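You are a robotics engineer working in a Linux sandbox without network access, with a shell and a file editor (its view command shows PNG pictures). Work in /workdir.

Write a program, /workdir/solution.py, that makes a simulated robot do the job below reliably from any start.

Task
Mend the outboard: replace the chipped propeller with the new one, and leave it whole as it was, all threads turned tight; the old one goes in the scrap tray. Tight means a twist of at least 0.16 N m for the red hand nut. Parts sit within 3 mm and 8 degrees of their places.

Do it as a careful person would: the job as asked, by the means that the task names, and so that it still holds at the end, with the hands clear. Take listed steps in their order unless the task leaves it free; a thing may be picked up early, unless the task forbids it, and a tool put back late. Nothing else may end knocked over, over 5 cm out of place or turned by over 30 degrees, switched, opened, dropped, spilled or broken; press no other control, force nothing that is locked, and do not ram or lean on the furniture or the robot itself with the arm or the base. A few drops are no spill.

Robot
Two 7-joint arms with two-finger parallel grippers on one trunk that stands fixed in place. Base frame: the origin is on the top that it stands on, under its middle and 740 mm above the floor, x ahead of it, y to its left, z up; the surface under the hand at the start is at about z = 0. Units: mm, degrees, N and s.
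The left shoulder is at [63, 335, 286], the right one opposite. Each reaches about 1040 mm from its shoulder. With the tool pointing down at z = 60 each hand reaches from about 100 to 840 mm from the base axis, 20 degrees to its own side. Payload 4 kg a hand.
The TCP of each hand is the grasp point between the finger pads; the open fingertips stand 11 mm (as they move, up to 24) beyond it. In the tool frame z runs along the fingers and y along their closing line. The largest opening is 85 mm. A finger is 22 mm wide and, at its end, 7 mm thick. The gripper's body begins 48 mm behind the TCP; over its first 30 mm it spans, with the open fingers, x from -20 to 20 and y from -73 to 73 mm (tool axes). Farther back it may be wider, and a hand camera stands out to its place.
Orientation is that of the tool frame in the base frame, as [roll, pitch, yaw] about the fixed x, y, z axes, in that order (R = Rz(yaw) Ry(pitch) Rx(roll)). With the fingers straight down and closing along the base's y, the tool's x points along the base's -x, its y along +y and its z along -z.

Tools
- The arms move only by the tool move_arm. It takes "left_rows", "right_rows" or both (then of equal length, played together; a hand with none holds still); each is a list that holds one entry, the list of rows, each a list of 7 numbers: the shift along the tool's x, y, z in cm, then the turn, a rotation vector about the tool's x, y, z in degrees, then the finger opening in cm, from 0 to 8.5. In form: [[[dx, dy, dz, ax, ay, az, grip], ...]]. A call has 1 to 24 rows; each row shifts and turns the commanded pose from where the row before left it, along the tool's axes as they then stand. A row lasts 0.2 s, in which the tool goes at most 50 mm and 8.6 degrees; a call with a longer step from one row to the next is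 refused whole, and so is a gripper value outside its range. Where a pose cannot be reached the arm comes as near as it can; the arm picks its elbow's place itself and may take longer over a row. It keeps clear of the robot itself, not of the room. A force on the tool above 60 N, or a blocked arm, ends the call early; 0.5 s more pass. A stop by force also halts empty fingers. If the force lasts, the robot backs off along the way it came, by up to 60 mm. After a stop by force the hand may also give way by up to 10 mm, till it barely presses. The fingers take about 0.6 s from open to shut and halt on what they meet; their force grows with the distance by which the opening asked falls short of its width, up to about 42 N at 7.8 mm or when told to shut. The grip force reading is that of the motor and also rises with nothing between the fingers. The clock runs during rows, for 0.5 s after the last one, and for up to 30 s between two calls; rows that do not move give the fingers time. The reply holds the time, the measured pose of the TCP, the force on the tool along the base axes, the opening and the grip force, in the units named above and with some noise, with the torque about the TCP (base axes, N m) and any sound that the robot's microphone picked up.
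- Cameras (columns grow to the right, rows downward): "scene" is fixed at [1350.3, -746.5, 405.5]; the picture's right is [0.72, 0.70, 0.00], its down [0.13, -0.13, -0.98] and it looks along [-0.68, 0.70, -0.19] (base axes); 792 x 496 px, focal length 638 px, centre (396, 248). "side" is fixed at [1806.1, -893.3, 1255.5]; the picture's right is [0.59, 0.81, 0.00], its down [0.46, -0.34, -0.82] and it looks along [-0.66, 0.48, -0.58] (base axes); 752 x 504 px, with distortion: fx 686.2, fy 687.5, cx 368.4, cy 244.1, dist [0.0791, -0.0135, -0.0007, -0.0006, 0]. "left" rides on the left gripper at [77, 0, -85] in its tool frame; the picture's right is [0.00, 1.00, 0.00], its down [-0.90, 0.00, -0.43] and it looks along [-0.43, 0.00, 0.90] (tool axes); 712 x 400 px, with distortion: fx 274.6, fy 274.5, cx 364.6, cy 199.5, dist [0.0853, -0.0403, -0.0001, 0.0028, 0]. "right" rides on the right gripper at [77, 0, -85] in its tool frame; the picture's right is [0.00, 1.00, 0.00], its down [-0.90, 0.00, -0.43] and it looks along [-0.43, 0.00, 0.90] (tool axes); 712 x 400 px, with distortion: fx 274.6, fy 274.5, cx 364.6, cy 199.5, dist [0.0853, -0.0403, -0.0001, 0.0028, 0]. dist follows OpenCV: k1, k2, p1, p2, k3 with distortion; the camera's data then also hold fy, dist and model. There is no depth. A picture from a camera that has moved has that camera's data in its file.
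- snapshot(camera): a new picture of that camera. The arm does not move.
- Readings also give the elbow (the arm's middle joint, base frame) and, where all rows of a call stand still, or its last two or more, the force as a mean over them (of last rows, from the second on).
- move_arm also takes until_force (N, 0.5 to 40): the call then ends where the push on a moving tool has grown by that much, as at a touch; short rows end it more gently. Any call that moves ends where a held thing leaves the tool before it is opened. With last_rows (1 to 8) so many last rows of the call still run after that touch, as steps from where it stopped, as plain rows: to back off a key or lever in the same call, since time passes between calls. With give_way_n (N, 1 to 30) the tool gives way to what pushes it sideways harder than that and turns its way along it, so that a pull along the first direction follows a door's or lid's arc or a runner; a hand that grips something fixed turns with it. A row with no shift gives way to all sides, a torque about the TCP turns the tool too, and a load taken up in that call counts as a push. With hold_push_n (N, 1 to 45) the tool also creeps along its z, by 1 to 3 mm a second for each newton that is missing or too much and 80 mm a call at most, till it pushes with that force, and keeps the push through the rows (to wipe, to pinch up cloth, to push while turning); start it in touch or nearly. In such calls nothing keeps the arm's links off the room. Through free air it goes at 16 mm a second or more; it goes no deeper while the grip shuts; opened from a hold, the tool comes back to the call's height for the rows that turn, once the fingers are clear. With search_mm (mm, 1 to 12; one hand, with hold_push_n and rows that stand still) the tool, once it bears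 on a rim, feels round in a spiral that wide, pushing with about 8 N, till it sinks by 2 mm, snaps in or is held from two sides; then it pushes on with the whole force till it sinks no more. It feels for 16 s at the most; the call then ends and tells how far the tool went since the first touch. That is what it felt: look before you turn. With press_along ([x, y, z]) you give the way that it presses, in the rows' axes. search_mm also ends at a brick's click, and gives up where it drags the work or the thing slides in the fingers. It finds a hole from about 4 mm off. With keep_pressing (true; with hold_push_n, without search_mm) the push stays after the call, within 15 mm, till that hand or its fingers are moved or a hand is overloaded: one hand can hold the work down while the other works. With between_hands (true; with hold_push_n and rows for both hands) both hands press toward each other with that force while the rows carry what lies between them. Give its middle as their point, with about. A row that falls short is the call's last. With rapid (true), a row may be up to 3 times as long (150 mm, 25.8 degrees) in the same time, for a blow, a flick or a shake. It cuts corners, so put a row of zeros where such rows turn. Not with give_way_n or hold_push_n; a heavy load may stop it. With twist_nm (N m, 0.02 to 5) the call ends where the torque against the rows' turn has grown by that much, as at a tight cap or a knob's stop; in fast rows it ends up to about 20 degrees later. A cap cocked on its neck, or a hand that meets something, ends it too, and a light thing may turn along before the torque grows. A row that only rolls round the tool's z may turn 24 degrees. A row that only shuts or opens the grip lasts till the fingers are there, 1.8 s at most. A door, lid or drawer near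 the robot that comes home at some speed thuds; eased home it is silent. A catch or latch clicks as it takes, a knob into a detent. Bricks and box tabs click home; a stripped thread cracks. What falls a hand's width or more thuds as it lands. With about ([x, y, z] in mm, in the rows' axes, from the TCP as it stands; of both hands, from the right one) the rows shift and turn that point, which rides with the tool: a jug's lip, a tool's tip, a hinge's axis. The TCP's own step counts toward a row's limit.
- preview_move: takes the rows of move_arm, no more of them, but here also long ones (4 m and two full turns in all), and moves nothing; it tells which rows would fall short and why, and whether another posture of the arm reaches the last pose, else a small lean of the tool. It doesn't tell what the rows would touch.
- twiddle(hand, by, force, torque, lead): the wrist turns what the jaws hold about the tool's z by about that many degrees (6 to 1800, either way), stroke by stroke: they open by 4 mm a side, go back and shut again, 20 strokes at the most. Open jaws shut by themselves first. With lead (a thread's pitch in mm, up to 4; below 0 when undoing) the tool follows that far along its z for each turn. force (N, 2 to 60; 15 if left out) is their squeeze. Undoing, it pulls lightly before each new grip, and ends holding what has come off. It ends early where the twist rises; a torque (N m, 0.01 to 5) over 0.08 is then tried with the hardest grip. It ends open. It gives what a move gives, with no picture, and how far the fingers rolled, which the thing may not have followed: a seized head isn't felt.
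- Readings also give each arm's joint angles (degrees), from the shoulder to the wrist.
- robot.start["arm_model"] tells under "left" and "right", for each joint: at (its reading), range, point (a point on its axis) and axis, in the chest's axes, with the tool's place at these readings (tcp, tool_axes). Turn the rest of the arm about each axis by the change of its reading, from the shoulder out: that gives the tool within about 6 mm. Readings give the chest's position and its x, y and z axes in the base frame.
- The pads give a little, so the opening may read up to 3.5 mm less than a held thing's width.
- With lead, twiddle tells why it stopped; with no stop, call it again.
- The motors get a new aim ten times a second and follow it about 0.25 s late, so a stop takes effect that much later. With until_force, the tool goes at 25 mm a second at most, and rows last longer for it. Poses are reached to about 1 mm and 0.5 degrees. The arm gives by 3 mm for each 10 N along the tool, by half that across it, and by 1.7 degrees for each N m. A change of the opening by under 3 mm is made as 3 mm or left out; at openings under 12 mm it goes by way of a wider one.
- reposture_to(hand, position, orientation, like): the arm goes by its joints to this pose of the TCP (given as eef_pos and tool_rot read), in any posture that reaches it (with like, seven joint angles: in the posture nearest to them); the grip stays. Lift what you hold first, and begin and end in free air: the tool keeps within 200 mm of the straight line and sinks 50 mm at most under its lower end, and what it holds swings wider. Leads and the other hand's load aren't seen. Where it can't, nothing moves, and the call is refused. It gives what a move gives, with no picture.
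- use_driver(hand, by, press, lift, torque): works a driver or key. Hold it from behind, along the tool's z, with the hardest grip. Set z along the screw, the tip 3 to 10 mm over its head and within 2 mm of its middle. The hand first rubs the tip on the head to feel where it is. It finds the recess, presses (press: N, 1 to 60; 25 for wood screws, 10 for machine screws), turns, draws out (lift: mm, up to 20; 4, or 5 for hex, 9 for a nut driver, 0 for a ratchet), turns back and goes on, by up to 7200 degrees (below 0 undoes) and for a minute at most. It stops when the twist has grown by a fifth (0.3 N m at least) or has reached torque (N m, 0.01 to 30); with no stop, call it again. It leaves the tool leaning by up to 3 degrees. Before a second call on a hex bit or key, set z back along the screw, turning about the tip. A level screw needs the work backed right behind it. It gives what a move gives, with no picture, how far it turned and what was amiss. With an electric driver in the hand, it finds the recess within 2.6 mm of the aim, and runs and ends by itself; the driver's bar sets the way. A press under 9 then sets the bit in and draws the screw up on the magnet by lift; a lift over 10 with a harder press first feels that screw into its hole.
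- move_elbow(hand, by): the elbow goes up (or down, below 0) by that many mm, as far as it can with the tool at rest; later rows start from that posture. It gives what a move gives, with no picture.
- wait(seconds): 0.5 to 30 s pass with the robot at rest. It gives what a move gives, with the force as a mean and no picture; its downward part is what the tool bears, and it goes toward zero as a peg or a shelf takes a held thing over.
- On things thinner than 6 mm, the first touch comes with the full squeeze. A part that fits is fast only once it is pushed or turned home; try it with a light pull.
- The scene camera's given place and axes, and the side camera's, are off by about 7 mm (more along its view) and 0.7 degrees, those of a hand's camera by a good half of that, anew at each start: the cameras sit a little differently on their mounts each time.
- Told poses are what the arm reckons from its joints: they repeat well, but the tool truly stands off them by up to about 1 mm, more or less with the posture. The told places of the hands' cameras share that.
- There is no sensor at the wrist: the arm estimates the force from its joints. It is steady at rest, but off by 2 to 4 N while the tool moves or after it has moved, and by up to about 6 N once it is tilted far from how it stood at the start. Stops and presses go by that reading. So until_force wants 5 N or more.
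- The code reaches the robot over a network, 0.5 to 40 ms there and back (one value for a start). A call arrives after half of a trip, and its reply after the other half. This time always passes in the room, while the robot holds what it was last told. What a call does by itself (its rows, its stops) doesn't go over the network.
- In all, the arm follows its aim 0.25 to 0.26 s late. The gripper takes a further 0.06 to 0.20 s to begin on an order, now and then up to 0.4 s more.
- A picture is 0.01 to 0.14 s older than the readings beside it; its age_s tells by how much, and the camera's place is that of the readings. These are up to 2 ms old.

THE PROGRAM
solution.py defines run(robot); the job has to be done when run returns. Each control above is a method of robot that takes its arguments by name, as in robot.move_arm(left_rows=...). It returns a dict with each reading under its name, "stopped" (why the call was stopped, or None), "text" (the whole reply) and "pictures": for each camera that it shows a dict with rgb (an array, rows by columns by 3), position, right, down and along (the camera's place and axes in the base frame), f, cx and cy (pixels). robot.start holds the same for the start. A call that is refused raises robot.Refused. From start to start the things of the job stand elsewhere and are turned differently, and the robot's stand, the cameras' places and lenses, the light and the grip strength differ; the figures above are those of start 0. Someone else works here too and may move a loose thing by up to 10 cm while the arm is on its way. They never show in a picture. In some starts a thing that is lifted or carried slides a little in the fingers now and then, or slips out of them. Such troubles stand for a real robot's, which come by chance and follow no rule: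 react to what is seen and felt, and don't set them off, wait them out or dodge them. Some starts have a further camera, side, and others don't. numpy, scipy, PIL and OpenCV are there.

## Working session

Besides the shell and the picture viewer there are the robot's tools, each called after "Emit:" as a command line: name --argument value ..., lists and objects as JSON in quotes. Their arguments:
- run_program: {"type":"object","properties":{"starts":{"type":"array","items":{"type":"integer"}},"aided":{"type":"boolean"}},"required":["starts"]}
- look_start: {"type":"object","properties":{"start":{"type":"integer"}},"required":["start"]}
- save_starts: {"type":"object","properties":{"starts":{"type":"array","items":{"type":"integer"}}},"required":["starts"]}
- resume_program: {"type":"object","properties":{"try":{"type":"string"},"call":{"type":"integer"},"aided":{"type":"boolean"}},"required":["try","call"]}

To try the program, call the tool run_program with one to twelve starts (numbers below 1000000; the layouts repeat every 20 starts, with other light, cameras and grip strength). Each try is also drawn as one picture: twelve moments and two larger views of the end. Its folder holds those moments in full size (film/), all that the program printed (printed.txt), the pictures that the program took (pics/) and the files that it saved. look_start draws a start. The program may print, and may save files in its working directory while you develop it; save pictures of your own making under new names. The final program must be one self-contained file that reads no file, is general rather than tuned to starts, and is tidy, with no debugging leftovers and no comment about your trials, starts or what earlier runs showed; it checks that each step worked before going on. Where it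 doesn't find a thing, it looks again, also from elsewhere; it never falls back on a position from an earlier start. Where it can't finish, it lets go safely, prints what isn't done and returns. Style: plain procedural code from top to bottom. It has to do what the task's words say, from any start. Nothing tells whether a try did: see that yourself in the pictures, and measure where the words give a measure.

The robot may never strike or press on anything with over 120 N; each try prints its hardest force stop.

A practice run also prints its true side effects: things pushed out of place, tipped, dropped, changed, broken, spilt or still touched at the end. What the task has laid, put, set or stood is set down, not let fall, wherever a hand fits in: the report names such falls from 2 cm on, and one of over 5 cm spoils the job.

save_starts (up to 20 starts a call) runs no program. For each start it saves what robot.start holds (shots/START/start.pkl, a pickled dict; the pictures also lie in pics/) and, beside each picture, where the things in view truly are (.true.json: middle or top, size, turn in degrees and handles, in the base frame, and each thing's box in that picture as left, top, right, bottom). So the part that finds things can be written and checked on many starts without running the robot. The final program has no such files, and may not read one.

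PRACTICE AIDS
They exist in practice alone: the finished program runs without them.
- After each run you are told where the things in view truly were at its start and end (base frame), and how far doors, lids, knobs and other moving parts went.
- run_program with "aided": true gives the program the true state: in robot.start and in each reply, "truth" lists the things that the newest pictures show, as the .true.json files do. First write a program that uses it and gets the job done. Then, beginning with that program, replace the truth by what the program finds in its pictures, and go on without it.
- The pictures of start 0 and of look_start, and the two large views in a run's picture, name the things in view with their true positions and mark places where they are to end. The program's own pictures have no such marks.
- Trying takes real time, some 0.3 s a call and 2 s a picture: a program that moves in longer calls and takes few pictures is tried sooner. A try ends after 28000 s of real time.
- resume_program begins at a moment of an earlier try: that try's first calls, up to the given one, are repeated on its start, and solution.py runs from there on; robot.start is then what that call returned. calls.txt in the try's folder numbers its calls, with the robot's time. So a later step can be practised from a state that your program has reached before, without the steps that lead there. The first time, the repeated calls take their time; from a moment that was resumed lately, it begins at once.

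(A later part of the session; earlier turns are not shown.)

Emit:
run_program --starts '[0,1,2,3,4,5,6,7,8,9]' --aided true

```text
start 0: the program ran to its end; ended at 35 s after 29 calls; force stops 0; side effects: none; picture: runs/014_start0/film.png
truly, at the start (base frame, mm): new propeller middle [406.0, -156.0, 26.0], turned 26.0 degrees; brass spacer middle [550.0, 30.0, 176.0], turned 0.0 degrees; zinc anode ring middle [550.0, 30.0, 188.0], turned 0.0 degrees; red hand nut middle [550.0, 30.0, 201.0], turned 0.0 degrees; black cone cap middle [550.0, 30.0, 225.0], turned 0.0 degrees; chipped propeller middle [554.0, 16.0, 144.0], turned 0.0 degrees; scrap tray top [825.0, -54.0, 4.0], turned -31.0 degrees; gear oil bottle middle [370.0, 410.0, 96.0], turned 0.0 degrees
truly, at the end (base frame, mm): new propeller middle [406.0, -156.0, 26.0], turned 26.0 degrees; brass spacer middle [550.0, 30.0, 176.0], turned 0.0 degrees; zinc anode ring middle [550.0, 30.0, 188.0], turned 0.0 degrees; red hand nut middle [550.0, 30.0, 201.0], turned 0.0 degrees; black cone cap middle [550.0, 30.0, 225.0], turned 0.0 degrees; chipped propeller middle [554.0, 16.0, 144.0], turned 0.0 degrees; scrap tray top [825.0, -54.0, 4.0], turned -31.0 degrees; scrap tray middle [825.0, -54.0, 15.0], turned -31.0 degrees; gear oil bottle middle [370.0, 410.0, 96.0], turned 0.0 degrees; marine grease tub middle [250.0, 390.0, 40.0], turned 0.0 degrees
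   2.4 rest l [280.2, 420.1, 479.6] [-180.0, -0.1] F [-1.4, 0.0, 1.3] Tz 0.08 gap 85.2 j [56, -20, 47, 84, 16, 110, 175]   
   7.2 turned l [279.5, 420.0, 479.6] [90.2, -0.2] F [-0.4, 1.0, 0.6] Tz 0.06 gap 85.2 j [-83, -12, -42, 82, -9, 108, -51]   
   9.3 turned l [280.0, 419.9, 480.7] [90.0, -0.2] F [-1.1, 0.7, -1.0] Tz 0.06 gap 85.2 j [-83, -12, -42, 81, -9, 108, -51]   
  11.7 rest r [280.2, -420.0, 480.4] [180.0, 0.0] F [1.1, 1.6, 0.2] Tz -0.15 gap 85.2 j [56, -20, 48, 84, 16, 110, 175]   
  16.5 turned r [280.0, -419.8, 480.0] [-90.1, 0.0] F [0.3, 2.0, 0.2] Tz 0.09 gap 85.2 j [-84, -12, -43, 81, -9, 108, -51]   
  16.5 turned r [280.0, -419.8, 480.0] [-90.1, 0.0] F [0.3, 2.0, 0.2] Tz 0.09 gap 85.2 j [-84, -12, -43, 81, -9, 108, -51]   
  19.8 way r [414.0, -195.4, 401.3] [-53.7, 0.0] F [1.0, 1.2, 1.1] Tz -0.03 gap 85.2 j [-28, 21, -72, 78, 20, 95, -95]   
  22.3 cal r [550.4, 29.9, 277.9] [-53.6, 0.1] F [-0.1, 1.4, 0.4] Tz -0.07 gap 60.5 j [20, 52, -53, 44, 39, 97, -107]   
  25.9 cal r [548.7, 29.5, 281.4] [-53.2, 0.0] F [0.0, 1.5, -0.1] Tz -0.14 gap 60.5 j [20, 52, -53, 45, 39, 96, -108]   
  28.8 cal r [549.8, 31.0, 280.0] [36.1, 0.1] F [0.4, 1.8, 0.2] Tz -0.15 gap 60.5 j [18, 56, -69, 44, 53, 101, -23]   
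  31.7 cal r [549.1, 30.1, 279.7] [36.1, -0.0] F [0.3, 2.9, 0.6] Tz -0.04 gap 60.5 j [17, 56, -70, 44, 53, 101, -23]   
  34.5 cal r [549.8, 30.0, 279.9] [126.1, 0.1] F [-0.3, 1.0, -0.3] Tz -0.08 gap 60.5 j [16, 61, -82, 44, 64, 106, 64]   
  34.5 cal r [549.8, 30.0, 279.9] [126.1, 0.1] F [-0.3, 1.0, -0.3] Tz -0.08 gap 60.5 j [16, 61, -82, 44, 64, 106, 64]

start 1: the program ran to its end; ended at 32 s after 29 calls; force stops 0; side effects: none; picture: runs/014_start1/film.png
truly, at the start (base frame, mm): new propeller middle [501.0, 402.0, 26.0], turned 45.0 degrees; brass spacer middle [330.0, 150.0, 176.0], turned -90.0 degrees; zinc anode ring middle [330.0, 150.0, 188.0], turned -90.0 degrees; red hand nut middle [330.0, 150.0, 201.0], turned -90.0 degrees; black cone cap middle [330.0, 150.0, 225.0], turned -90.0 degrees; chipped propeller middle [316.0, 146.0, 144.0], turned -90.0 degrees; scrap tray top [300.0, -108.0, 4.0], turned -83.0 degrees; leaflet middle [649.0, -117.0, 133.0], turned -88.0 degrees; scrap tray middle [300.0, -108.0, 15.0], turned -83.0 degrees
truly, at the end (base frame, mm): new propeller middle [501.0, 402.0, 26.0], turned 45.0 degrees; brass spacer middle [330.0, 150.0, 176.0], turned -90.0 degrees; zinc anode ring middle [330.0, 150.0, 188.0], turned -90.0 degrees; red hand nut middle [330.0, 150.0, 201.0], turned -90.0 degrees; black cone cap middle [330.0, 150.0, 225.0], turned -90.0 degrees; chipped propeller middle [316.0, 146.0, 144.0], turned -90.0 degrees; scrap tray top [300.0, -108.0, 4.0], turned -83.0 degrees; scrap tray middle [300.0, -108.0, 15.0], turned -83.0 degrees
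   2.0 rest l [279.9, 420.6, 479.5] [-180.0, 0.0] F [0.6, 0.7, 0.4] Tz 0.13 gap 85.1 j [82, -33, 47, 84, 27, 118, 152]   
   6.6 turned l [280.6, 419.8, 479.8] [90.2, -0.1] F [-1.7, 1.6, 0.2] Tz 0.01 gap 85.1 j [-76, -11, -39, 82, -7, 107, -54]   
   8.7 turned l [280.0, 419.8, 480.1] [90.1, -0.1] F [-0.4, 1.1, 0.4] Tz 0.06 gap 85.1 j [-76, -11, -39, 82, -7, 107, -54]   
  12.2 rest r [280.1, -419.8, 479.4] [180.0, -0.1] F [-1.7, 0.6, -0.2] Tz 0.01 gap 85.1 j [55, -20, 47, 84, 15, 109, 175]   
  16.9 turned r [280.5, -419.6, 479.5] [-90.4, 0.1] F [-1.0, 2.5, -0.3] Tz 0.03 gap 85.1 j [-83, -12, -42, 82, -9, 107, -52]   
  19.8 turned r [279.6, -420.1, 479.4] [-90.3, 0.0] F [-1.0, 0.9, -1.3] Tz 0.11 gap 85.1 j [-83, -12, -42, 82, -9, 107, -52]   
  21.5 way l [304.2, 284.7, 400.5] [56.2, -0.1] F [-0.7, 0.8, 0.0] Tz -0.07 gap 85.1 j [-64, -17, -51, 96, -13, 94, -43]   
  23.2 cal l [331.3, 151.1, 279.5] [56.3, -0.1] F [-1.3, -0.2, -0.2] Tz -0.04 gap 60.4 j [-84, -24, -90, 106, -24, 76, -56]   
  26.1 cal l [329.7, 149.6, 279.5] [56.2, -0.1] F [-0.5, 0.5, -0.7] Tz -0.11 gap 60.4 j [-83, -24, -90, 106, -24, 76, -57]   
  28.6 cal l [329.7, 149.8, 279.9] [-33.4, 0.0] F [-1.5, 1.5, 0.1] Tz 0.17 gap 60.4 j [-102, -8, -125, 106, -7, 69, 12]   
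  28.6 cal l [329.7, 149.8, 279.9] [-33.4, 0.0] F [-1.5, 1.5, 0.1] Tz 0.17 gap 60.4 j [-102, -8, -125, 106, -7, 69, 12]   
  31.5 cal l [330.0, 149.9, 279.5] [-123.4, 0.1] F [-0.3, 1.8, -0.2] Tz 0.16 gap 60.4 j [-112, -7, -137, 106, -5, 69, 100]   
  31.5 cal l [330.0, 149.9, 279.5] [-123.4, 0.1] F [-0.3, 1.8, -0.2] Tz 0.16 gap 60.4 j [-112, -7, -137, 106, -5, 69, 100]

start 2: the program ran to its end; ended at 30 s after 22 calls; force stops 0; side effects: none; picture: runs/014_start2/film.png
truly, at the start (base frame, mm): new propeller middle [408.0, -108.0, 26.0], turned -79.0 degrees; brass spacer middle [600.0, -20.0, 176.0], turned 0.0 degrees; zinc anode ring middle [600.0, -20.0, 188.0], turned 0.0 degrees; red hand nut middle [600.0, -20.0, 201.0], turned 0.0 degrees; black cone cap middle [600.0, -20.0, 225.0], turned 0.0 degrees; chipped propeller middle [604.0, -34.0, 144.0], turned 0.0 degrees; scrap tray top [848.0, -92.0, 4.0], turned -6.0 degrees; gear oil bottle middle [420.0, 360.0, 96.0], turned 0.0 degrees; peg basket middle [240.0, -280.0, 20.0], turned -9.0 degrees; marine grease tub middle [300.0, 340.0, 40.0], turned 0.0 degrees
truly, at the end (base frame, mm): new propeller middle [408.0, -108.0, 26.0], turned -79.0 degrees; brass spacer middle [600.0, -20.0, 176.0], turned 0.0 degrees; zinc anode ring middle [600.0, -20.0, 188.0], turned 0.0 degrees; red hand nut middle [600.0, -20.0, 201.0], turned 0.0 degrees; black cone cap middle [600.0, -20.0, 225.0], turned 0.0 degrees; chipped propeller middle [604.0, -34.0, 144.0], turned 0.0 degrees; scrap tray top [848.0, -92.0, 4.0], turned -6.0 degrees; scrap tray middle [848.0, -92.0, 15.0], turned -6.0 degrees; gear oil bottle middle [420.0, 360.0, 96.0], turned 0.0 degrees; leaflet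 middle [854.0, 291.0, 133.0], turned -2.0 degrees; marine grease tub middle [300.0, 340.0, 40.0], turned 0.0 degrees
   2.9 rest l [279.7, 419.7, 480.0] [-180.0, -0.1] F [0.9, 0.8, 0.1] Tz 0.03 gap 85.1 j [55, -20, 47, 84, 16, 110, 175]   
   7.6 turned l [279.7, 419.7, 480.6] [90.1, 0.0] F [1.5, 0.1, -1.5] Tz -0.12 gap 85.1 j [-84, -12, -43, 81, -9, 108, -51]   
   9.9 turned l [280.0, 419.9, 479.8] [89.9, 0.1] F [0.8, 1.3, -1.3] Tz -0.13 gap 85.1 j [-84, -12, -43, 82, -9, 108, -51]   
  12.6 rest r [279.5, -420.1, 479.8] [180.1, -0.1] F [0.6, 0.7, -1.3] Tz -0.12 gap 85.1 j [56, -21, 47, 84, 16, 110, 175]   
  17.4 turned r [280.3, -419.9, 479.9] [-90.2, 0.1] F [-0.4, 0.0, -0.8] Tz -0.01 gap 85.1 j [-83, -12, -42, 82, -9, 107, -51]   
  17.4 turned r [280.3, -419.9, 479.9] [-90.2, 0.1] F [-0.4, 0.0, -0.8] Tz -0.01 gap 85.1 j [-83, -12, -42, 82, -9, 107, -51]   
  20.6 way r [439.3, -220.4, 400.4] [-60.2, 0.1] F [1.2, -1.4, -1.0] Tz 0.03 gap 85.1 j [-28, 22, -68, 76, 21, 96, -97]   
  23.0 cal r [598.9, -19.0, 279.7] [-60.1, 0.1] F [1.4, -0.1, -1.1] Tz 0.06 gap 60.4 j [16, 54, -51, 38, 39, 98, -106]   
  24.5 cal r [600.3, -20.0, 280.1] [-60.1, 0.1] F [1.1, -0.4, -1.7] Tz 0.06 gap 60.4 j [16, 54, -51, 38, 39, 98, -105]   
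  27.4 cal r [600.1, -20.3, 280.7] [29.6, 0.1] F [0.7, -0.1, -0.8] Tz -0.08 gap 60.4 j [14, 57, -67, 38, 52, 102, -20]   
  27.4 cal r [600.1, -20.3, 280.7] [29.6, 0.1] F [0.7, -0.1, -0.8] Tz -0.08 gap 60.4 j [14, 57, -67, 38, 52, 102, -20]   
  30.3 cal r [600.3, -19.8, 280.2] [120.1, 0.0] F [0.4, -0.3, -1.4] Tz -0.06 gap 60.4 j [13, 60, -76, 37, 61, 106, 69]   
  30.3 cal r [600.3, -19.8, 280.2] [120.1, 0.0] F [0.4, -0.3, -1.4] Tz -0.06 gap 60.4 j [13, 60, -76, 37, 61, 106, 69]

start 3: the program ran to its end; ended at 28 s after 23 calls; force stops 0; side effects: none; picture: runs/014_start3/film.png
truly, at the start (base frame, mm): new propeller middle [204.0, 96.0, 26.0], turned 25.0 degrees; brass spacer middle [550.0, 30.0, 176.0], turned 0.0 degrees; zinc anode ring middle [550.0, 30.0, 188.0], turned 0.0 degrees; red hand nut middle [550.0, 30.0, 201.0], turned 0.0 degrees; black cone cap middle [550.0, 30.0, 225.0], turned 0.0 degrees; chipped propeller middle [554.0, 16.0, 144.0], turned 0.0 degrees; scrap tray top [832.0, 30.0, 4.0], turned -5.0 degrees; gear oil bottle middle [370.0, 410.0, 96.0], turned 0.0 degrees; marine grease tub middle [250.0, 390.0, 40.0], turned 0.0 degrees
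truly, at the end (base frame, mm): new propeller middle [204.0, 96.0, 26.0], turned 25.0 degrees; brass spacer middle [550.0, 30.0, 176.0], turned 0.0 degrees; zinc anode ring middle [550.0, 30.0, 188.0], turned 0.0 degrees; red hand nut middle [550.0, 30.0, 201.0], turned 0.0 degrees; black cone cap middle [550.0, 30.0, 225.0], turned 0.0 degrees; chipped propeller middle [554.0, 16.0, 144.0], turned 0.0 degrees; scrap tray top [832.0, 30.0, 4.0], turned -5.0 degrees; scrap tray middle [832.0, 30.0, 15.0], turned -5.0 degrees; gear oil bottle middle [370.0, 410.0, 96.0], turned 0.0 degrees; marine grease tub middle [250.0, 390.0, 40.0], turned 0.0 degrees
   2.2 rest l [279.9, 420.0, 480.3] [-179.9, -0.1] F [1.1, -2.7, 1.2] Tz -0.16 gap 85.0 j [82, -33, 46, 84, 26, 118, 152]   
   6.5 turned l [280.4, 420.0, 480.3] [90.2, 0.0] F [-1.5, -1.3, -0.1] Tz 0.03 gap 85.0 j [-76, -11, -39, 81, -7, 107, -54]   
   6.5 turned l [280.4, 420.0, 480.3] [90.2, 0.0] F [-1.5, -1.3, -0.1] Tz 0.03 gap 85.0 j [-76, -11, -39, 81, -7, 107, -54]   
   9.3 rest r [279.9, -420.6, 480.0] [180.2, 0.0] F [0.4, -0.3, 0.9] Tz 0.02 gap 85.0 j [56, -21, 48, 84, 16, 110, 175]   
  14.0 turned r [280.0, -419.7, 480.1] [-90.0, 0.2] F [0.7, -0.6, 0.4] Tz 0.14 gap 85.0 j [-83, -12, -42, 82, -8, 107, -52]   
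  14.0 turned r [280.0, -419.7, 480.1] [-90.0, 0.2] F [0.7, -0.6, 0.4] Tz 0.14 gap 85.0 j [-83, -12, -42, 82, -8, 107, -52]   
  16.6 way r [414.8, -194.3, 400.9] [-53.6, 0.0] F [1.3, -0.6, 1.0] Tz 0.2 gap 85.0 j [-28, 21, -72, 78, 20, 95, -95]   
  19.1 cal r [550.7, 29.5, 280.0] [-53.7, 0.1] F [-0.9, -2.1, 1.0] Tz 0.16 gap 60.5 j [20, 52, -53, 44, 39, 96, -108]   
  20.5 cal r [550.2, 29.9, 279.5] [-53.7, 0.1] F [-0.7, -2.1, 1.3] Tz 0.11 gap 60.5 j [20, 52, -53, 44, 39, 97, -108]   
  23.3 cal r [550.4, 30.4, 279.6] [36.2, -0.4] F [-0.4, 1.2, 0.6] Tz 0.21 gap 60.5 j [18, 57, -69, 43, 52, 102, -22]   
  24.0 cal r [549.8, 29.7, 280.6] [36.2, 0.2] F [0.1, 1.9, 0.7] Tz 0.08 gap 60.5 j [17, 56, -69, 44, 52, 101, -23]   
  26.8 cal r [549.7, 30.1, 278.8] [126.3, -0.2] F [0.7, 0.1, 2.5] Tz -0.07 gap 60.5 j [17, 61, -82, 44, 64, 106, 64]   
  28.2 cal r [550.1, 30.1, 279.9] [126.3, -0.1] F [0.4, 0.3, 2.0] Tz 0.03 gap 60.5 j [16, 60, -82, 44, 64, 106, 64]

start 4: the program ran to its end; ended at 29 s after 26 calls; force stops 0; side effects: none; picture: runs/014_start4/film.png
truly, at the start (base frame, mm): new propeller middle [247.0, 571.0, 26.0], turned -144.0 degrees; brass spacer middle [230.0, 250.0, 176.0], turned -90.0 degrees; zinc anode ring middle [230.0, 250.0, 188.0], turned -90.0 degrees; red hand nut middle [230.0, 250.0, 201.0], turned -90.0 degrees; black cone cap middle [230.0, 250.0, 225.0], turned -90.0 degrees; chipped propeller middle [216.0, 246.0, 144.0], turned -90.0 degrees; scrap tray top [231.0, 9.0, 4.0], turned -94.0 degrees; leaflet middle [545.0, -116.0, 133.0], turned -86.0 degrees
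truly, at the end (base frame, mm): new propeller middle [247.0, 571.0, 26.0], turned -144.0 degrees; brass spacer middle [230.0, 250.0, 176.0], turned -90.0 degrees; zinc anode ring middle [230.0, 250.0, 188.0], turned -90.0 degrees; red hand nut middle [230.0, 250.0, 201.0], turned -90.0 degrees; black cone cap middle [230.0, 250.0, 225.0], turned -90.0 degrees; chipped propeller middle [216.0, 246.0, 144.0], turned -90.0 degrees; scrap tray top [231.0, 9.0, 4.0], turned -94.0 degrees; scrap tray middle [231.0, 9.0, 15.0], turned -94.0 degrees
   1.6 rest l [279.7, 420.0, 479.4] [-180.3, 0.1] F [-1.4, -1.1, 0.7] Tz 0.07 gap 85.2 j [62, -23, 49, 84, 18, 111, 171]   
   6.3 turned l [280.2, 419.9, 479.4] [90.2, -0.2] F [0.1, 1.8, 0.0] Tz 0.01 gap 85.2 j [-83, -12, -42, 82, -9, 108, -52]   
   6.3 turned l [280.2, 419.9, 479.4] [90.2, -0.2] F [0.1, 1.8, 0.0] Tz 0.01 gap 85.2 j [-83, -12, -42, 82, -9, 108, -52]   
  10.0 rest r [279.5, -420.1, 480.2] [180.0, -0.1] F [-0.2, -0.3, -0.3] Tz -0.05 gap 85.2 j [56, -21, 47, 84, 16, 110, 175]   
  14.8 turned r [279.6, -420.0, 480.1] [-90.0, 0.1] F [-0.1, -1.3, 0.8] Tz -0.01 gap 85.2 j [-84, -13, -43, 82, -9, 108, -51]   
  14.8 turned r [279.6, -420.0, 480.1] [-90.0, 0.1] F [-0.1, -1.3, 0.8] Tz -0.01 gap 85.2 j [-84, -13, -43, 82, -9, 108, -51]   
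  16.3 way l [254.7, 335.3, 399.6] [64.7, 0.1] F [0.9, 2.9, 1.1] Tz -0.11 gap 85.2 j [-71, -25, -37, 102, -14, 98, -30]   
  17.9 cal l [230.3, 248.8, 279.7] [64.7, 0.2] F [0.0, 2.4, 1.5] Tz -0.01 gap 60.5 j [-69, -38, -46, 123, -26, 86, -33]   
  20.8 cal l [229.6, 250.5, 279.6] [64.7, 0.2] F [-0.1, -0.2, 0.9] Tz 0.04 gap 60.5 j [-69, -38, -46, 123, -26, 85, -33]   
  23.2 cal l [230.0, 250.0, 280.0] [-25.1, 0.2] F [-0.6, 2.1, -1.5] Tz 0.08 gap 60.5 j [-35, -22, -39, 123, -14, 74, 28]   
  23.2 cal l [230.0, 250.0, 280.0] [-25.1, 0.2] F [-0.6, 2.1, -1.5] Tz 0.08 gap 60.5 j [-35, -22, -39, 123, -14, 74, 28]   
  25.7 cal l [229.6, 250.1, 280.4] [-115.2, 0.1] F [-0.5, 1.7, 1.3] Tz 0.04 gap 60.5 j [25, -15, 0, 124, 0, 71, 90]   
  28.6 cal l [230.5, 250.2, 279.8] [-115.2, 0.0] F [-1.1, 1.5, -0.7] Tz 0.11 gap 60.5 j [25, -15, 0, 124, 0, 71, 90]

start 5: the program ran to its end; ended at 35 s after 31 calls; force stops 0; side effects: none; picture: runs/014_start5/film.png
truly, at the start (base frame, mm): new propeller middle [340.0, -63.0, 26.0], turned -108.0 degrees; brass spacer middle [550.0, -70.0, 176.0], turned 0.0 degrees; zinc anode ring middle [550.0, -70.0, 188.0], turned 0.0 degrees; red hand nut middle [550.0, -70.0, 201.0], turned 0.0 degrees; black cone cap middle [550.0, -70.0, 225.0], turned 0.0 degrees; chipped propeller middle [554.0, -84.0, 144.0], turned 0.0 degrees; scrap tray top [868.0, -115.0, 4.0], turned 32.0 degrees; gear oil bottle middle [370.0, 310.0, 96.0], turned 0.0 degrees; marine grease tub middle [250.0, 290.0, 40.0], turned 0.0 degrees
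truly, at the end (base frame, mm): new propeller middle [340.0, -63.0, 26.0], turned -108.0 degrees; brass spacer middle [550.0, -70.0, 176.0], turned 0.0 degrees; zinc anode ring middle [550.0, -70.0, 188.0], turned 0.0 degrees; red hand nut middle [550.0, -70.0, 201.0], turned 0.0 degrees; black cone cap middle [550.0, -70.0, 225.0], turned 0.0 degrees; chipped propeller middle [554.0, -84.0, 144.0], turned 0.0 degrees; scrap tray top [868.0, -115.0, 4.0], turned 32.0 degrees; gear oil bottle middle [370.0, 310.0, 96.0], turned 0.0 degrees; scrap tray middle [868.0, -115.0, 15.0], turned 32.0 degrees
   3.0 rest l [280.3, 420.7, 480.0] [-180.0, -0.1] F [0.6, 0.6, -0.1] Tz -0.06 gap 85.2 j [56, -20, 48, 84, 16, 110, 175]   
   7.7 turned l [279.8, 420.5, 479.5] [90.1, -0.3] F [1.2, 0.2, -0.1] Tz 0.08 gap 85.2 j [-83, -12, -42, 82, -9, 108, -51]   
  10.6 turned l [279.1, 419.5, 479.5] [90.0, -0.3] F [-0.5, 1.2, 0.4] Tz 0.06 gap 85.2 j [-83, -12, -42, 82, -9, 108, -51]   
  13.6 rest r [280.0, -419.9, 480.4] [179.9, -0.1] F [2.3, 0.8, 0.6] Tz 0.0 gap 85.2 j [-95, 31, -128, 81, 27, 116, 156]   
  18.2 turned r [280.3, -420.0, 479.8] [-90.2, 0.3] F [-0.1, 1.4, -1.0] Tz 0.34 gap 85.2 j [-170, 9, -152, 82, 5, 106, -71]   
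  18.2 turned r [280.3, -420.0, 479.8] [-90.2, 0.3] F [-0.1, 1.4, -1.0] Tz 0.34 gap 85.2 j [-170, 9, -152, 82, 5, 106, -71]   
  20.2 way r [414.1, -243.2, 401.0] [-61.6, 0.0] F [-0.3, -0.2, 2.4] Tz 0.16 gap 85.2 j [-138, -9, -141, 81, -6, 92, -65]   
  22.5 cal r [551.5, -70.2, 280.4] [-62.1, 0.2] F [-1.6, -0.4, -0.2] Tz 0.0 gap 60.5 j [-138, -38, -145, 61, -21, 86, -74]   
  25.6 cal r [550.1, -70.2, 279.7] [-61.6, -0.2] F [-1.0, 1.7, 0.4] Tz 0.02 gap 60.5 j [-138, -38, -146, 62, -20, 85, -74]   
  28.4 cal r [550.2, -70.4, 279.9] [27.4, 0.3] F [0.7, -0.1, 0.6] Tz 0.03 gap 60.5 j [-148, -36, -166, 62, -8, 83, 8]   
  29.1 cal r [549.7, -70.2, 279.5] [27.9, 0.2] F [1.5, -0.5, 0.1] Tz -0.06 gap 60.5 j [-147, -36, -165, 62, -9, 83, 8]   
  32.1 cal r [549.8, -70.7, 280.2] [118.1, -0.1] F [-0.8, 0.2, 0.0] Tz 0.11 gap 60.5 j [-152, -35, -175, 62, -3, 83, 95]   
  35.0 cal r [550.1, -69.8, 279.6] [117.7, 0.2] F [1.1, 1.1, 1.9] Tz -0.13 gap 60.5 j [-147, -36, -164, 62, -9, 84, 98]

start 6: the program ran to its end; ended at 36 s after 31 calls; force stops 0; side effects: none; picture: runs/014_start6/film.png
truly, at the start (base frame, mm): new propeller middle [250.0, -63.0, 26.0], turned -46.0 degrees; brass spacer middle [600.0, -70.0, 176.0], turned 0.0 degrees; zinc anode ring middle [600.0, -70.0, 188.0], turned 0.0 degrees; red hand nut middle [600.0, -70.0, 201.0], turned 0.0 degrees; black cone cap middle [600.0, -70.0, 225.0], turned 0.0 degrees; chipped propeller middle [604.0, -84.0, 144.0], turned 0.0 degrees; scrap tray top [912.0, -170.0, 4.0], turned -1.0 degrees; gear oil bottle middle [420.0, 310.0, 96.0], turned 0.0 degrees; marine grease tub middle [300.0, 290.0, 40.0], turned 0.0 degrees; peg basket middle [240.0, -330.0, 20.0], turned -9.0 degrees
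truly, at the end (base frame, mm): new propeller middle [250.0, -63.0, 26.0], turned -46.0 degrees; brass spacer middle [600.0, -70.0, 176.0], turned 0.0 degrees; zinc anode ring middle [600.0, -70.0, 188.0], turned 0.0 degrees; red hand nut middle [600.0, -70.0, 201.0], turned 0.0 degrees; black cone cap middle [600.0, -70.0, 225.0], turned 0.0 degrees; chipped propeller middle [604.0, -84.0, 144.0], turned 0.0 degrees; scrap tray top [912.0, -170.0, 4.0], turned -1.0 degrees; scrap tray middle [912.0, -170.0, 15.0], turned -1.0 degrees; gear oil bottle middle [420.0, 310.0, 96.0], turned 0.0 degrees
   3.2 rest l [280.5, 420.6, 479.7] [-180.1, -0.1] F [-0.1, -1.6, -0.5] Tz -0.17 gap 85.0 j [56, -21, 48, 84, 16, 110, 175]   
   7.9 turned l [280.5, 420.6, 480.0] [90.4, 0.1] F [0.7, -0.7, -0.6] Tz -0.03 gap 85.0 j [-83, -12, -42, 81, -8, 107, -52]   
  10.9 turned l [280.0, 420.4, 480.6] [89.7, 0.2] F [-0.1, -2.7, 0.6] Tz -0.03 gap 85.0 j [-82, -12, -42, 81, -8, 108, -51]   
  14.0 rest r [279.2, -419.8, 480.0] [179.9, -0.1] F [0.1, 0.9, -1.5] Tz 0.12 gap 85.0 j [-92, 33, -129, 82, 28, 117, 152]   
  18.6 turned r [279.8, -419.7, 480.3] [-90.0, -0.2] F [1.6, 0.9, 0.3] Tz 0.18 gap 85.0 j [-170, 9, -151, 82, 4, 106, -70]   
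  18.6 turned r [279.8, -419.7, 480.3] [-90.0, -0.2] F [1.6, 0.9, 0.3] Tz 0.18 gap 85.0 j [-170, 9, -151, 82, 4, 106, -70]   
  21.0 way r [439.8, -244.8, 399.4] [-64.0, 0.2] F [-0.1, 0.1, 1.1] Tz 0.18 gap 85.0 j [-140, -13, -140, 77, -8, 92, -65]   
  23.3 cal r [600.7, -70.0, 279.6] [-64.5, -0.1] F [2.0, -0.2, 0.6] Tz 0.16 gap 60.5 j [-144, -46, -144, 48, -25, 93, -76]   
  26.2 cal r [600.3, -70.7, 279.6] [-64.1, 0.2] F [1.4, 2.2, -0.8] Tz 0.03 gap 60.5 j [-143, -46, -144, 48, -24, 93, -75]   
  29.1 cal r [600.3, -70.4, 280.1] [25.6, 0.0] F [0.9, -0.5, 0.5] Tz 0.01 gap 60.5 j [-150, -43, -163, 48, -11, 90, 8]   
  29.9 cal r [599.9, -70.3, 279.4] [25.7, 0.0] F [0.7, 1.0, -0.3] Tz 0.1 gap 60.5 j [-150, -43, -162, 48, -13, 90, 9]   
  32.7 cal r [599.8, -69.6, 279.7] [115.8, 0.2] F [2.0, 0.9, 1.8] Tz 0.02 gap 60.5 j [-154, -42, -174, 49, -4, 89, 95]   
  35.7 cal r [600.2, -70.1, 279.9] [115.8, 0.2] F [1.1, 1.8, 0.3] Tz 0.04 gap 60.5 j [-151, -43, -166, 48, -10, 90, 98]

start 7: the program ran to its end; ended at 34 s after 28 calls; force stops 0; side effects: none; picture: runs/014_start7/film.png
truly, at the start (base frame, mm): new propeller middle [405.0, -59.0, 26.0], turned -166.0 degrees; brass spacer middle [600.0, -20.0, 176.0], turned 0.0 degrees; zinc anode ring middle [600.0, -20.0, 188.0], turned 0.0 degrees; red hand nut middle [600.0, -20.0, 201.0], turned 0.0 degrees; black cone cap middle [600.0, -20.0, 225.0], turned 0.0 degrees; chipped propeller middle [604.0, -34.0, 144.0], turned 0.0 degrees; scrap tray top [880.0, -99.0, 4.0], turned 20.0 degrees; gear oil bottle middle [420.0, 360.0, 96.0], turned 0.0 degrees; marine grease tub middle [300.0, 340.0, 40.0], turned 0.0 degrees; peg basket middle [240.0, -280.0, 20.0], turned -9.0 degrees
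truly, at the end (base frame, mm): new propeller middle [405.0, -59.0, 26.0], turned -166.0 degrees; brass spacer middle [600.0, -20.0, 176.0], turned 0.0 degrees; zinc anode ring middle [600.0, -20.0, 188.0], turned 0.0 degrees; red hand nut middle [600.0, -20.0, 201.0], turned 0.0 degrees; black cone cap middle [600.0, -20.0, 225.0], turned 0.0 degrees; chipped propeller middle [604.0, -34.0, 144.0], turned 0.0 degrees; scrap tray top [880.0, -99.0, 4.0], turned 20.0 degrees; scrap tray middle [880.0, -99.0, 15.0], turned 20.0 degrees; gear oil bottle middle [420.0, 360.0, 96.0], turned 0.0 degrees; marine grease tub middle [300.0, 340.0, 40.0], turned 0.0 degrees
   3.0 rest l [279.8, 420.4, 479.3] [-180.0, -0.1] F [-0.3, -0.5, -0.2] Tz 0.01 gap 85.1 j [55, -20, 47, 84, 16, 110, 175]   
   7.7 turned l [279.7, 420.2, 479.2] [90.4, -0.2] F [-0.2, 0.8, -0.1] Tz -0.01 gap 85.1 j [-84, -12, -42, 82, -9, 107, -51]   
  10.6 turned l [280.6, 419.6, 480.2] [90.3, -0.2] F [0.6, 0.3, -0.6] Tz 0.13 gap 85.1 j [-84, -12, -43, 82, -9, 108, -51]   
  13.1 rest r [280.2, -419.6, 479.6] [180.1, 0.0] F [-0.4, -0.2, 0.1] Tz 0.14 gap 85.1 j [56, -20, 47, 84, 16, 110, 175]   
  17.8 turned r [280.3, -419.9, 480.6] [-90.3, -0.2] F [0.2, -0.1, 0.3] Tz 0.14 gap 85.1 j [-84, -12, -42, 81, -9, 108, -51]   
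  17.8 turned r [280.3, -419.9, 480.6] [-90.3, -0.2] F [0.2, -0.1, 0.3] Tz 0.14 gap 85.1 j [-84, -12, -42, 81, -9, 108, -51]   
  21.0 way r [439.1, -220.5, 399.3] [-59.9, -0.2] F [1.3, 0.0, -0.4] Tz 0.05 gap 85.1 j [-29, 23, -70, 76, 21, 96, -97]   
  23.3 cal r [599.4, -19.7, 277.7] [-59.9, -0.2] F [0.5, -0.2, 0.3] Tz 0.17 gap 60.5 j [16, 54, -52, 38, 40, 99, -105]   
  25.4 cal r [599.9, -19.8, 279.7] [-60.3, -0.2] F [1.0, 0.0, 1.0] Tz 0.19 gap 60.5 j [16, 54, -52, 38, 40, 99, -106]   
  28.2 cal r [599.8, -20.1, 280.4] [29.8, -0.4] F [0.1, 0.2, 0.6] Tz 0.06 gap 60.5 j [14, 58, -67, 37, 53, 103, -19]   
  28.2 cal r [599.8, -20.1, 280.4] [29.8, -0.4] F [0.1, 0.2, 0.6] Tz 0.06 gap 60.5 j [14, 58, -67, 37, 53, 103, -19]   
  31.0 cal r [600.4, -20.3, 280.7] [119.7, 0.2] F [0.5, -0.5, 0.7] Tz 0.04 gap 60.5 j [13, 60, -77, 38, 61, 106, 68]   
  33.9 cal r [599.7, -20.1, 280.0] [119.7, 0.3] F [0.0, -0.6, 0.8] Tz 0.15 gap 60.5 j [13, 60, -77, 38, 61, 105, 68]

start 8: the program ran to its end; ended at 31 s after 22 calls; force stops 0; side effects: none; picture: runs/014_start8/film.png
truly, at the start (base frame, mm): new propeller middle [351.0, -61.0, 26.0], turned 150.0 degrees; brass spacer middle [600.0, -20.0, 176.0], turned 0.0 degrees; zinc anode ring middle [600.0, -20.0, 188.0], turned 0.0 degrees; red hand nut middle [600.0, -20.0, 201.0], turned 0.0 degrees; black cone cap middle [600.0, -20.0, 225.0], turned 0.0 degrees; chipped propeller middle [604.0, -34.0, 144.0], turned 0.0 degrees; scrap tray top [820.0, -121.0, 4.0], turned -15.0 degrees; gear oil bottle middle [420.0, 360.0, 96.0], turned 0.0 degrees; peg basket middle [240.0, -280.0, 20.0], turned -9.0 degrees; marine grease tub middle [300.0, 340.0, 40.0], turned 0.0 degrees
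truly, at the end (base frame, mm): new propeller middle [351.0, -61.0, 26.0], turned 150.0 degrees; brass spacer middle [600.0, -20.0, 176.0], turned 0.0 degrees; zinc anode ring middle [600.0, -20.0, 188.0], turned 0.0 degrees; red hand nut middle [600.0, -20.0, 201.0], turned 0.0 degrees; black cone cap middle [600.0, -20.0, 225.0], turned 0.0 degrees; chipped propeller middle [604.0, -34.0, 144.0], turned 0.0 degrees; scrap tray top [820.0, -121.0, 4.0], turned -15.0 degrees; scrap tray middle [820.0, -121.0, 15.0], turned -15.0 degrees; gear oil bottle middle [420.0, 360.0, 96.0], turned 0.0 degrees; marine grease tub middle [300.0, 340.0, 40.0], turned 0.0 degrees
   3.0 rest l [280.4, 419.8, 479.6] [-180.0, 0.1] F [1.2, 1.0, 1.6] Tz 0.0 gap 85.2 j [56, -20, 48, 84, 16, 110, 175]   
   7.8 turned l [280.3, 419.5, 479.6] [90.3, 0.2] F [0.4, 0.3, 1.9] Tz 0.03 gap 85.2 j [-82, -12, -42, 82, -8, 107, -52]   
   9.3 turned l [280.2, 419.9, 479.8] [90.0, -0.2] F [2.2, 0.8, 0.9] Tz 0.04 gap 85.2 j [-82, -12, -42, 82, -9, 108, -52]   
  12.0 rest r [279.8, -421.0, 479.6] [179.9, -0.1] F [-1.6, 2.9, -1.8] Tz -0.02 gap 85.2 j [55, -20, 47, 84, 16, 110, 175]   
  16.8 turned r [280.0, -420.3, 479.4] [-90.1, 0.0] F [-0.3, 1.0, 0.8] Tz 0.1 gap 85.2 j [-83, -12, -43, 82, -9, 108, -51]   
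  16.8 turned r [280.0, -420.3, 479.4] [-90.1, 0.0] F [-0.3, 1.0, 0.8] Tz 0.1 gap 85.2 j [-83, -12, -43, 82, -9, 108, -51]   
  20.1 way r [439.8, -220.8, 401.2] [-60.1, 0.0] F [-2.0, 1.2, -0.8] Tz -0.02 gap 85.2 j [-29, 23, -70, 76, 22, 96, -97]   
  22.4 cal r [599.3, -19.8, 279.2] [-60.1, 0.2] F [-0.6, -0.4, -3.0] Tz -0.02 gap 60.4 j [16, 54, -51, 38, 40, 99, -105]   
  23.2 cal r [600.0, -19.8, 280.5] [-60.1, 0.0] F [-2.5, 1.0, -1.3] Tz -0.03 gap 60.4 j [16, 54, -51, 38, 39, 98, -105]   
  26.8 cal r [600.2, -20.3, 280.3] [29.8, 0.2] F [-2.5, 0.3, -1.8] Tz 0.05 gap 60.4 j [14, 57, -65, 38, 51, 102, -19]   
  26.8 cal r [600.2, -20.3, 280.3] [29.8, 0.2] F [-2.5, 0.3, -1.8] Tz 0.05 gap 60.4 j [14, 57, -65, 38, 51, 102, -19]   
  29.9 cal r [599.9, -20.4, 280.3] [119.7, -0.1] F [-1.7, 0.9, -2.2] Tz -0.02 gap 60.4 j [13, 60, -77, 39, 62, 105, 68]   
  30.6 cal r [600.1, -20.2, 280.3] [119.7, -0.2] F [-0.7, 0.9, -2.3] Tz -0.01 gap 60.4 j [13, 60, -77, 38, 62, 106, 68]

start 9: the program ran to its end; ended at 28 s after 25 calls; force stops 0; side effects: none; picture: runs/014_start9/film.png
truly, at the start (base frame, mm): new propeller middle [436.0, 431.0, 26.0], turned 56.0 degrees; brass spacer middle [330.0, 150.0, 176.0], turned -90.0 degrees; zinc anode ring middle [330.0, 150.0, 188.0], turned -90.0 degrees; red hand nut middle [330.0, 150.0, 201.0], turned -90.0 degrees; black cone cap middle [330.0, 150.0, 225.0], turned -90.0 degrees; chipped propeller middle [316.0, 146.0, 144.0], turned -90.0 degrees; scrap tray top [339.0, -80.0, 4.0], turned -87.0 degrees; leaflet middle [597.0, -166.0, 133.0], turned -87.0 degrees; scrap tray middle [339.0, -80.0, 15.0], turned -87.0 degrees
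truly, at the end (base frame, mm): new propeller middle [436.0, 431.0, 26.0], turned 56.0 degrees; brass spacer middle [330.0, 150.0, 176.0], turned -90.0 degrees; zinc anode ring middle [330.0, 150.0, 188.0], turned -90.0 degrees; red hand nut middle [330.0, 150.0, 201.0], turned -90.0 degrees; black cone cap middle [330.0, 150.0, 225.0], turned -90.0 degrees; chipped propeller middle [316.0, 146.0, 144.0], turned -90.0 degrees; scrap tray top [339.0, -80.0, 4.0], turned -87.0 degrees; scrap tray middle [339.0, -80.0, 15.0], turned -87.0 degrees
   1.8 rest l [280.2, 420.5, 479.5] [-180.1, 0.1] F [0.9, -0.1, -0.1] Tz 0.22 gap 85.1 j [70, -27, 49, 84, 21, 113, 164]   
   6.4 turned l [279.4, 420.3, 479.7] [90.4, -0.1] F [-1.0, 0.9, -0.3] Tz 0.13 gap 85.1 j [-79, -11, -40, 82, -8, 107, -54]   
   9.2 turned l [279.8, 420.4, 479.8] [90.1, 0.0] F [-0.5, -0.9, 0.7] Tz 0.14 gap 85.1 j [-78, -11, -40, 82, -8, 107, -53]   
  12.7 rest r [280.3, -420.5, 479.9] [180.0, -0.1] F [0.5, 3.3, -0.8] Tz -0.37 gap 85.1 j [56, -21, 48, 84, 16, 110, 175]   
  17.4 turned r [280.5, -420.5, 480.1] [-90.3, -0.1] F [0.6, 0.3, -0.1] Tz -0.17 gap 85.1 j [-81, -12, -41, 82, -8, 107, -52]   
  19.6 turned r [279.6, -420.0, 479.5] [-90.1, -0.1] F [-0.3, 0.7, -0.6] Tz -0.27 gap 85.1 j [-81, -12, -41, 82, -8, 107, -52]   
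  21.3 way l [306.1, 285.7, 400.1] [56.4, 0.3] F [-0.7, -0.2, -1.0] Tz 0.15 gap 85.1 j [-66, -17, -52, 96, -13, 94, -42]   
  23.0 cal l [329.7, 149.9, 280.2] [56.4, 0.3] F [-0.5, -0.3, -0.5] Tz 0.21 gap 60.5 j [-82, -26, -86, 106, -27, 78, -54]   
  23.0 cal l [329.7, 149.9, 280.2] [56.4, 0.3] F [-0.5, -0.3, -0.5] Tz 0.21 gap 60.5 j [-82, -26, -86, 106, -27, 78, -54]   
  25.6 cal l [330.1, 150.1, 280.5] [-33.6, 0.1] F [0.1, -0.6, 0.0] Tz 0.15 gap 60.5 j [-95, -10, -117, 106, -9, 70, 15]   
  25.6 cal l [330.1, 150.1, 280.5] [-33.6, 0.1] F [0.1, -0.6, 0.0] Tz 0.15 gap 60.5 j [-95, -10, -117, 106, -9, 70, 15]   
  28.4 cal l [330.0, 149.8, 280.0] [-123.3, 0.0] F [-0.3, -0.2, 0.5] Tz 0.11 gap 60.5 j [-106, -8, -131, 106, -6, 69, 101]   
  28.4 cal l [330.0, 149.8, 280.0] [-123.3, 0.0] F [-0.3, -0.2, 0.5] Tz 0.11 gap 60.5 j [-106, -8, -131, 106, -6, 69, 101]
```

```bash
cd /workdir; cat > dev/logs.py <<'EOF'
import pickle,glob,cv2,numpy as np
def load(run):
    L=pickle.load(open(f'/workdir/runs/{run}/log.pkl','rb'))
    for e in L:
        e['pic']['rgb']=cv2.imdecode(e['png'],1)
        e['T']={t['name']:t for t in e['truth'] or []}
    return L
def sheet(ims,cols,out,labels=None,scale=1):
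    ims=[cv2.resize(np.ascontiguousarray(i),None,fx=scale,fy=scale,interpolation=cv2.INTER_AREA if scale<1 else cv2.INTER_CUBIC) for i in ims]
    h=max(i.shape[0] for i in ims);w=max(i.shape[1] for i in ims)
    W=np.zeros((h*((len(ims)+cols-1)//cols),w*cols,3),np.uint8)
    for k,i in enumerate(ims):
        if i.ndim==2: i=np.dstack([i]*3)
        i=i.astype(np.uint8).copy()
        if labels: cv2.putText(i,str(labels[k]),(3,12),cv2.FONT_HERSHEY_SIMPLEX,0.42,(255,255,0),1,cv2.LINE_AA)
        W[(k//cols)*h:(k//cols)*h+i.shape[0],(k%cols)*w:(k%cols)*w+i.shape[1]]=i
    cv2.imwrite(out,W[:,:,::-1])
EOF
ls runs/014_start0; python3 -c "
import sys; sys.path.insert(0,'dev')
from logs import *
ims=[];lab=[]
for s in (0,1,4,6):
    for e in load(f'014_start{s}'):
        if e['tag'] in('rest1','cal') or (e['tag']=='rest0' and e['cam']=='left'): ims.append(e['pic']['rgb']); lab.append(f\"{s} {e['tag']} {e['cam']}\")
sheet(ims,3,'dev/m.png',lab,0.7)
"
```

```text
calls.txt
film
film.png
log.pkl
pics
printed.txt
solution.py
```

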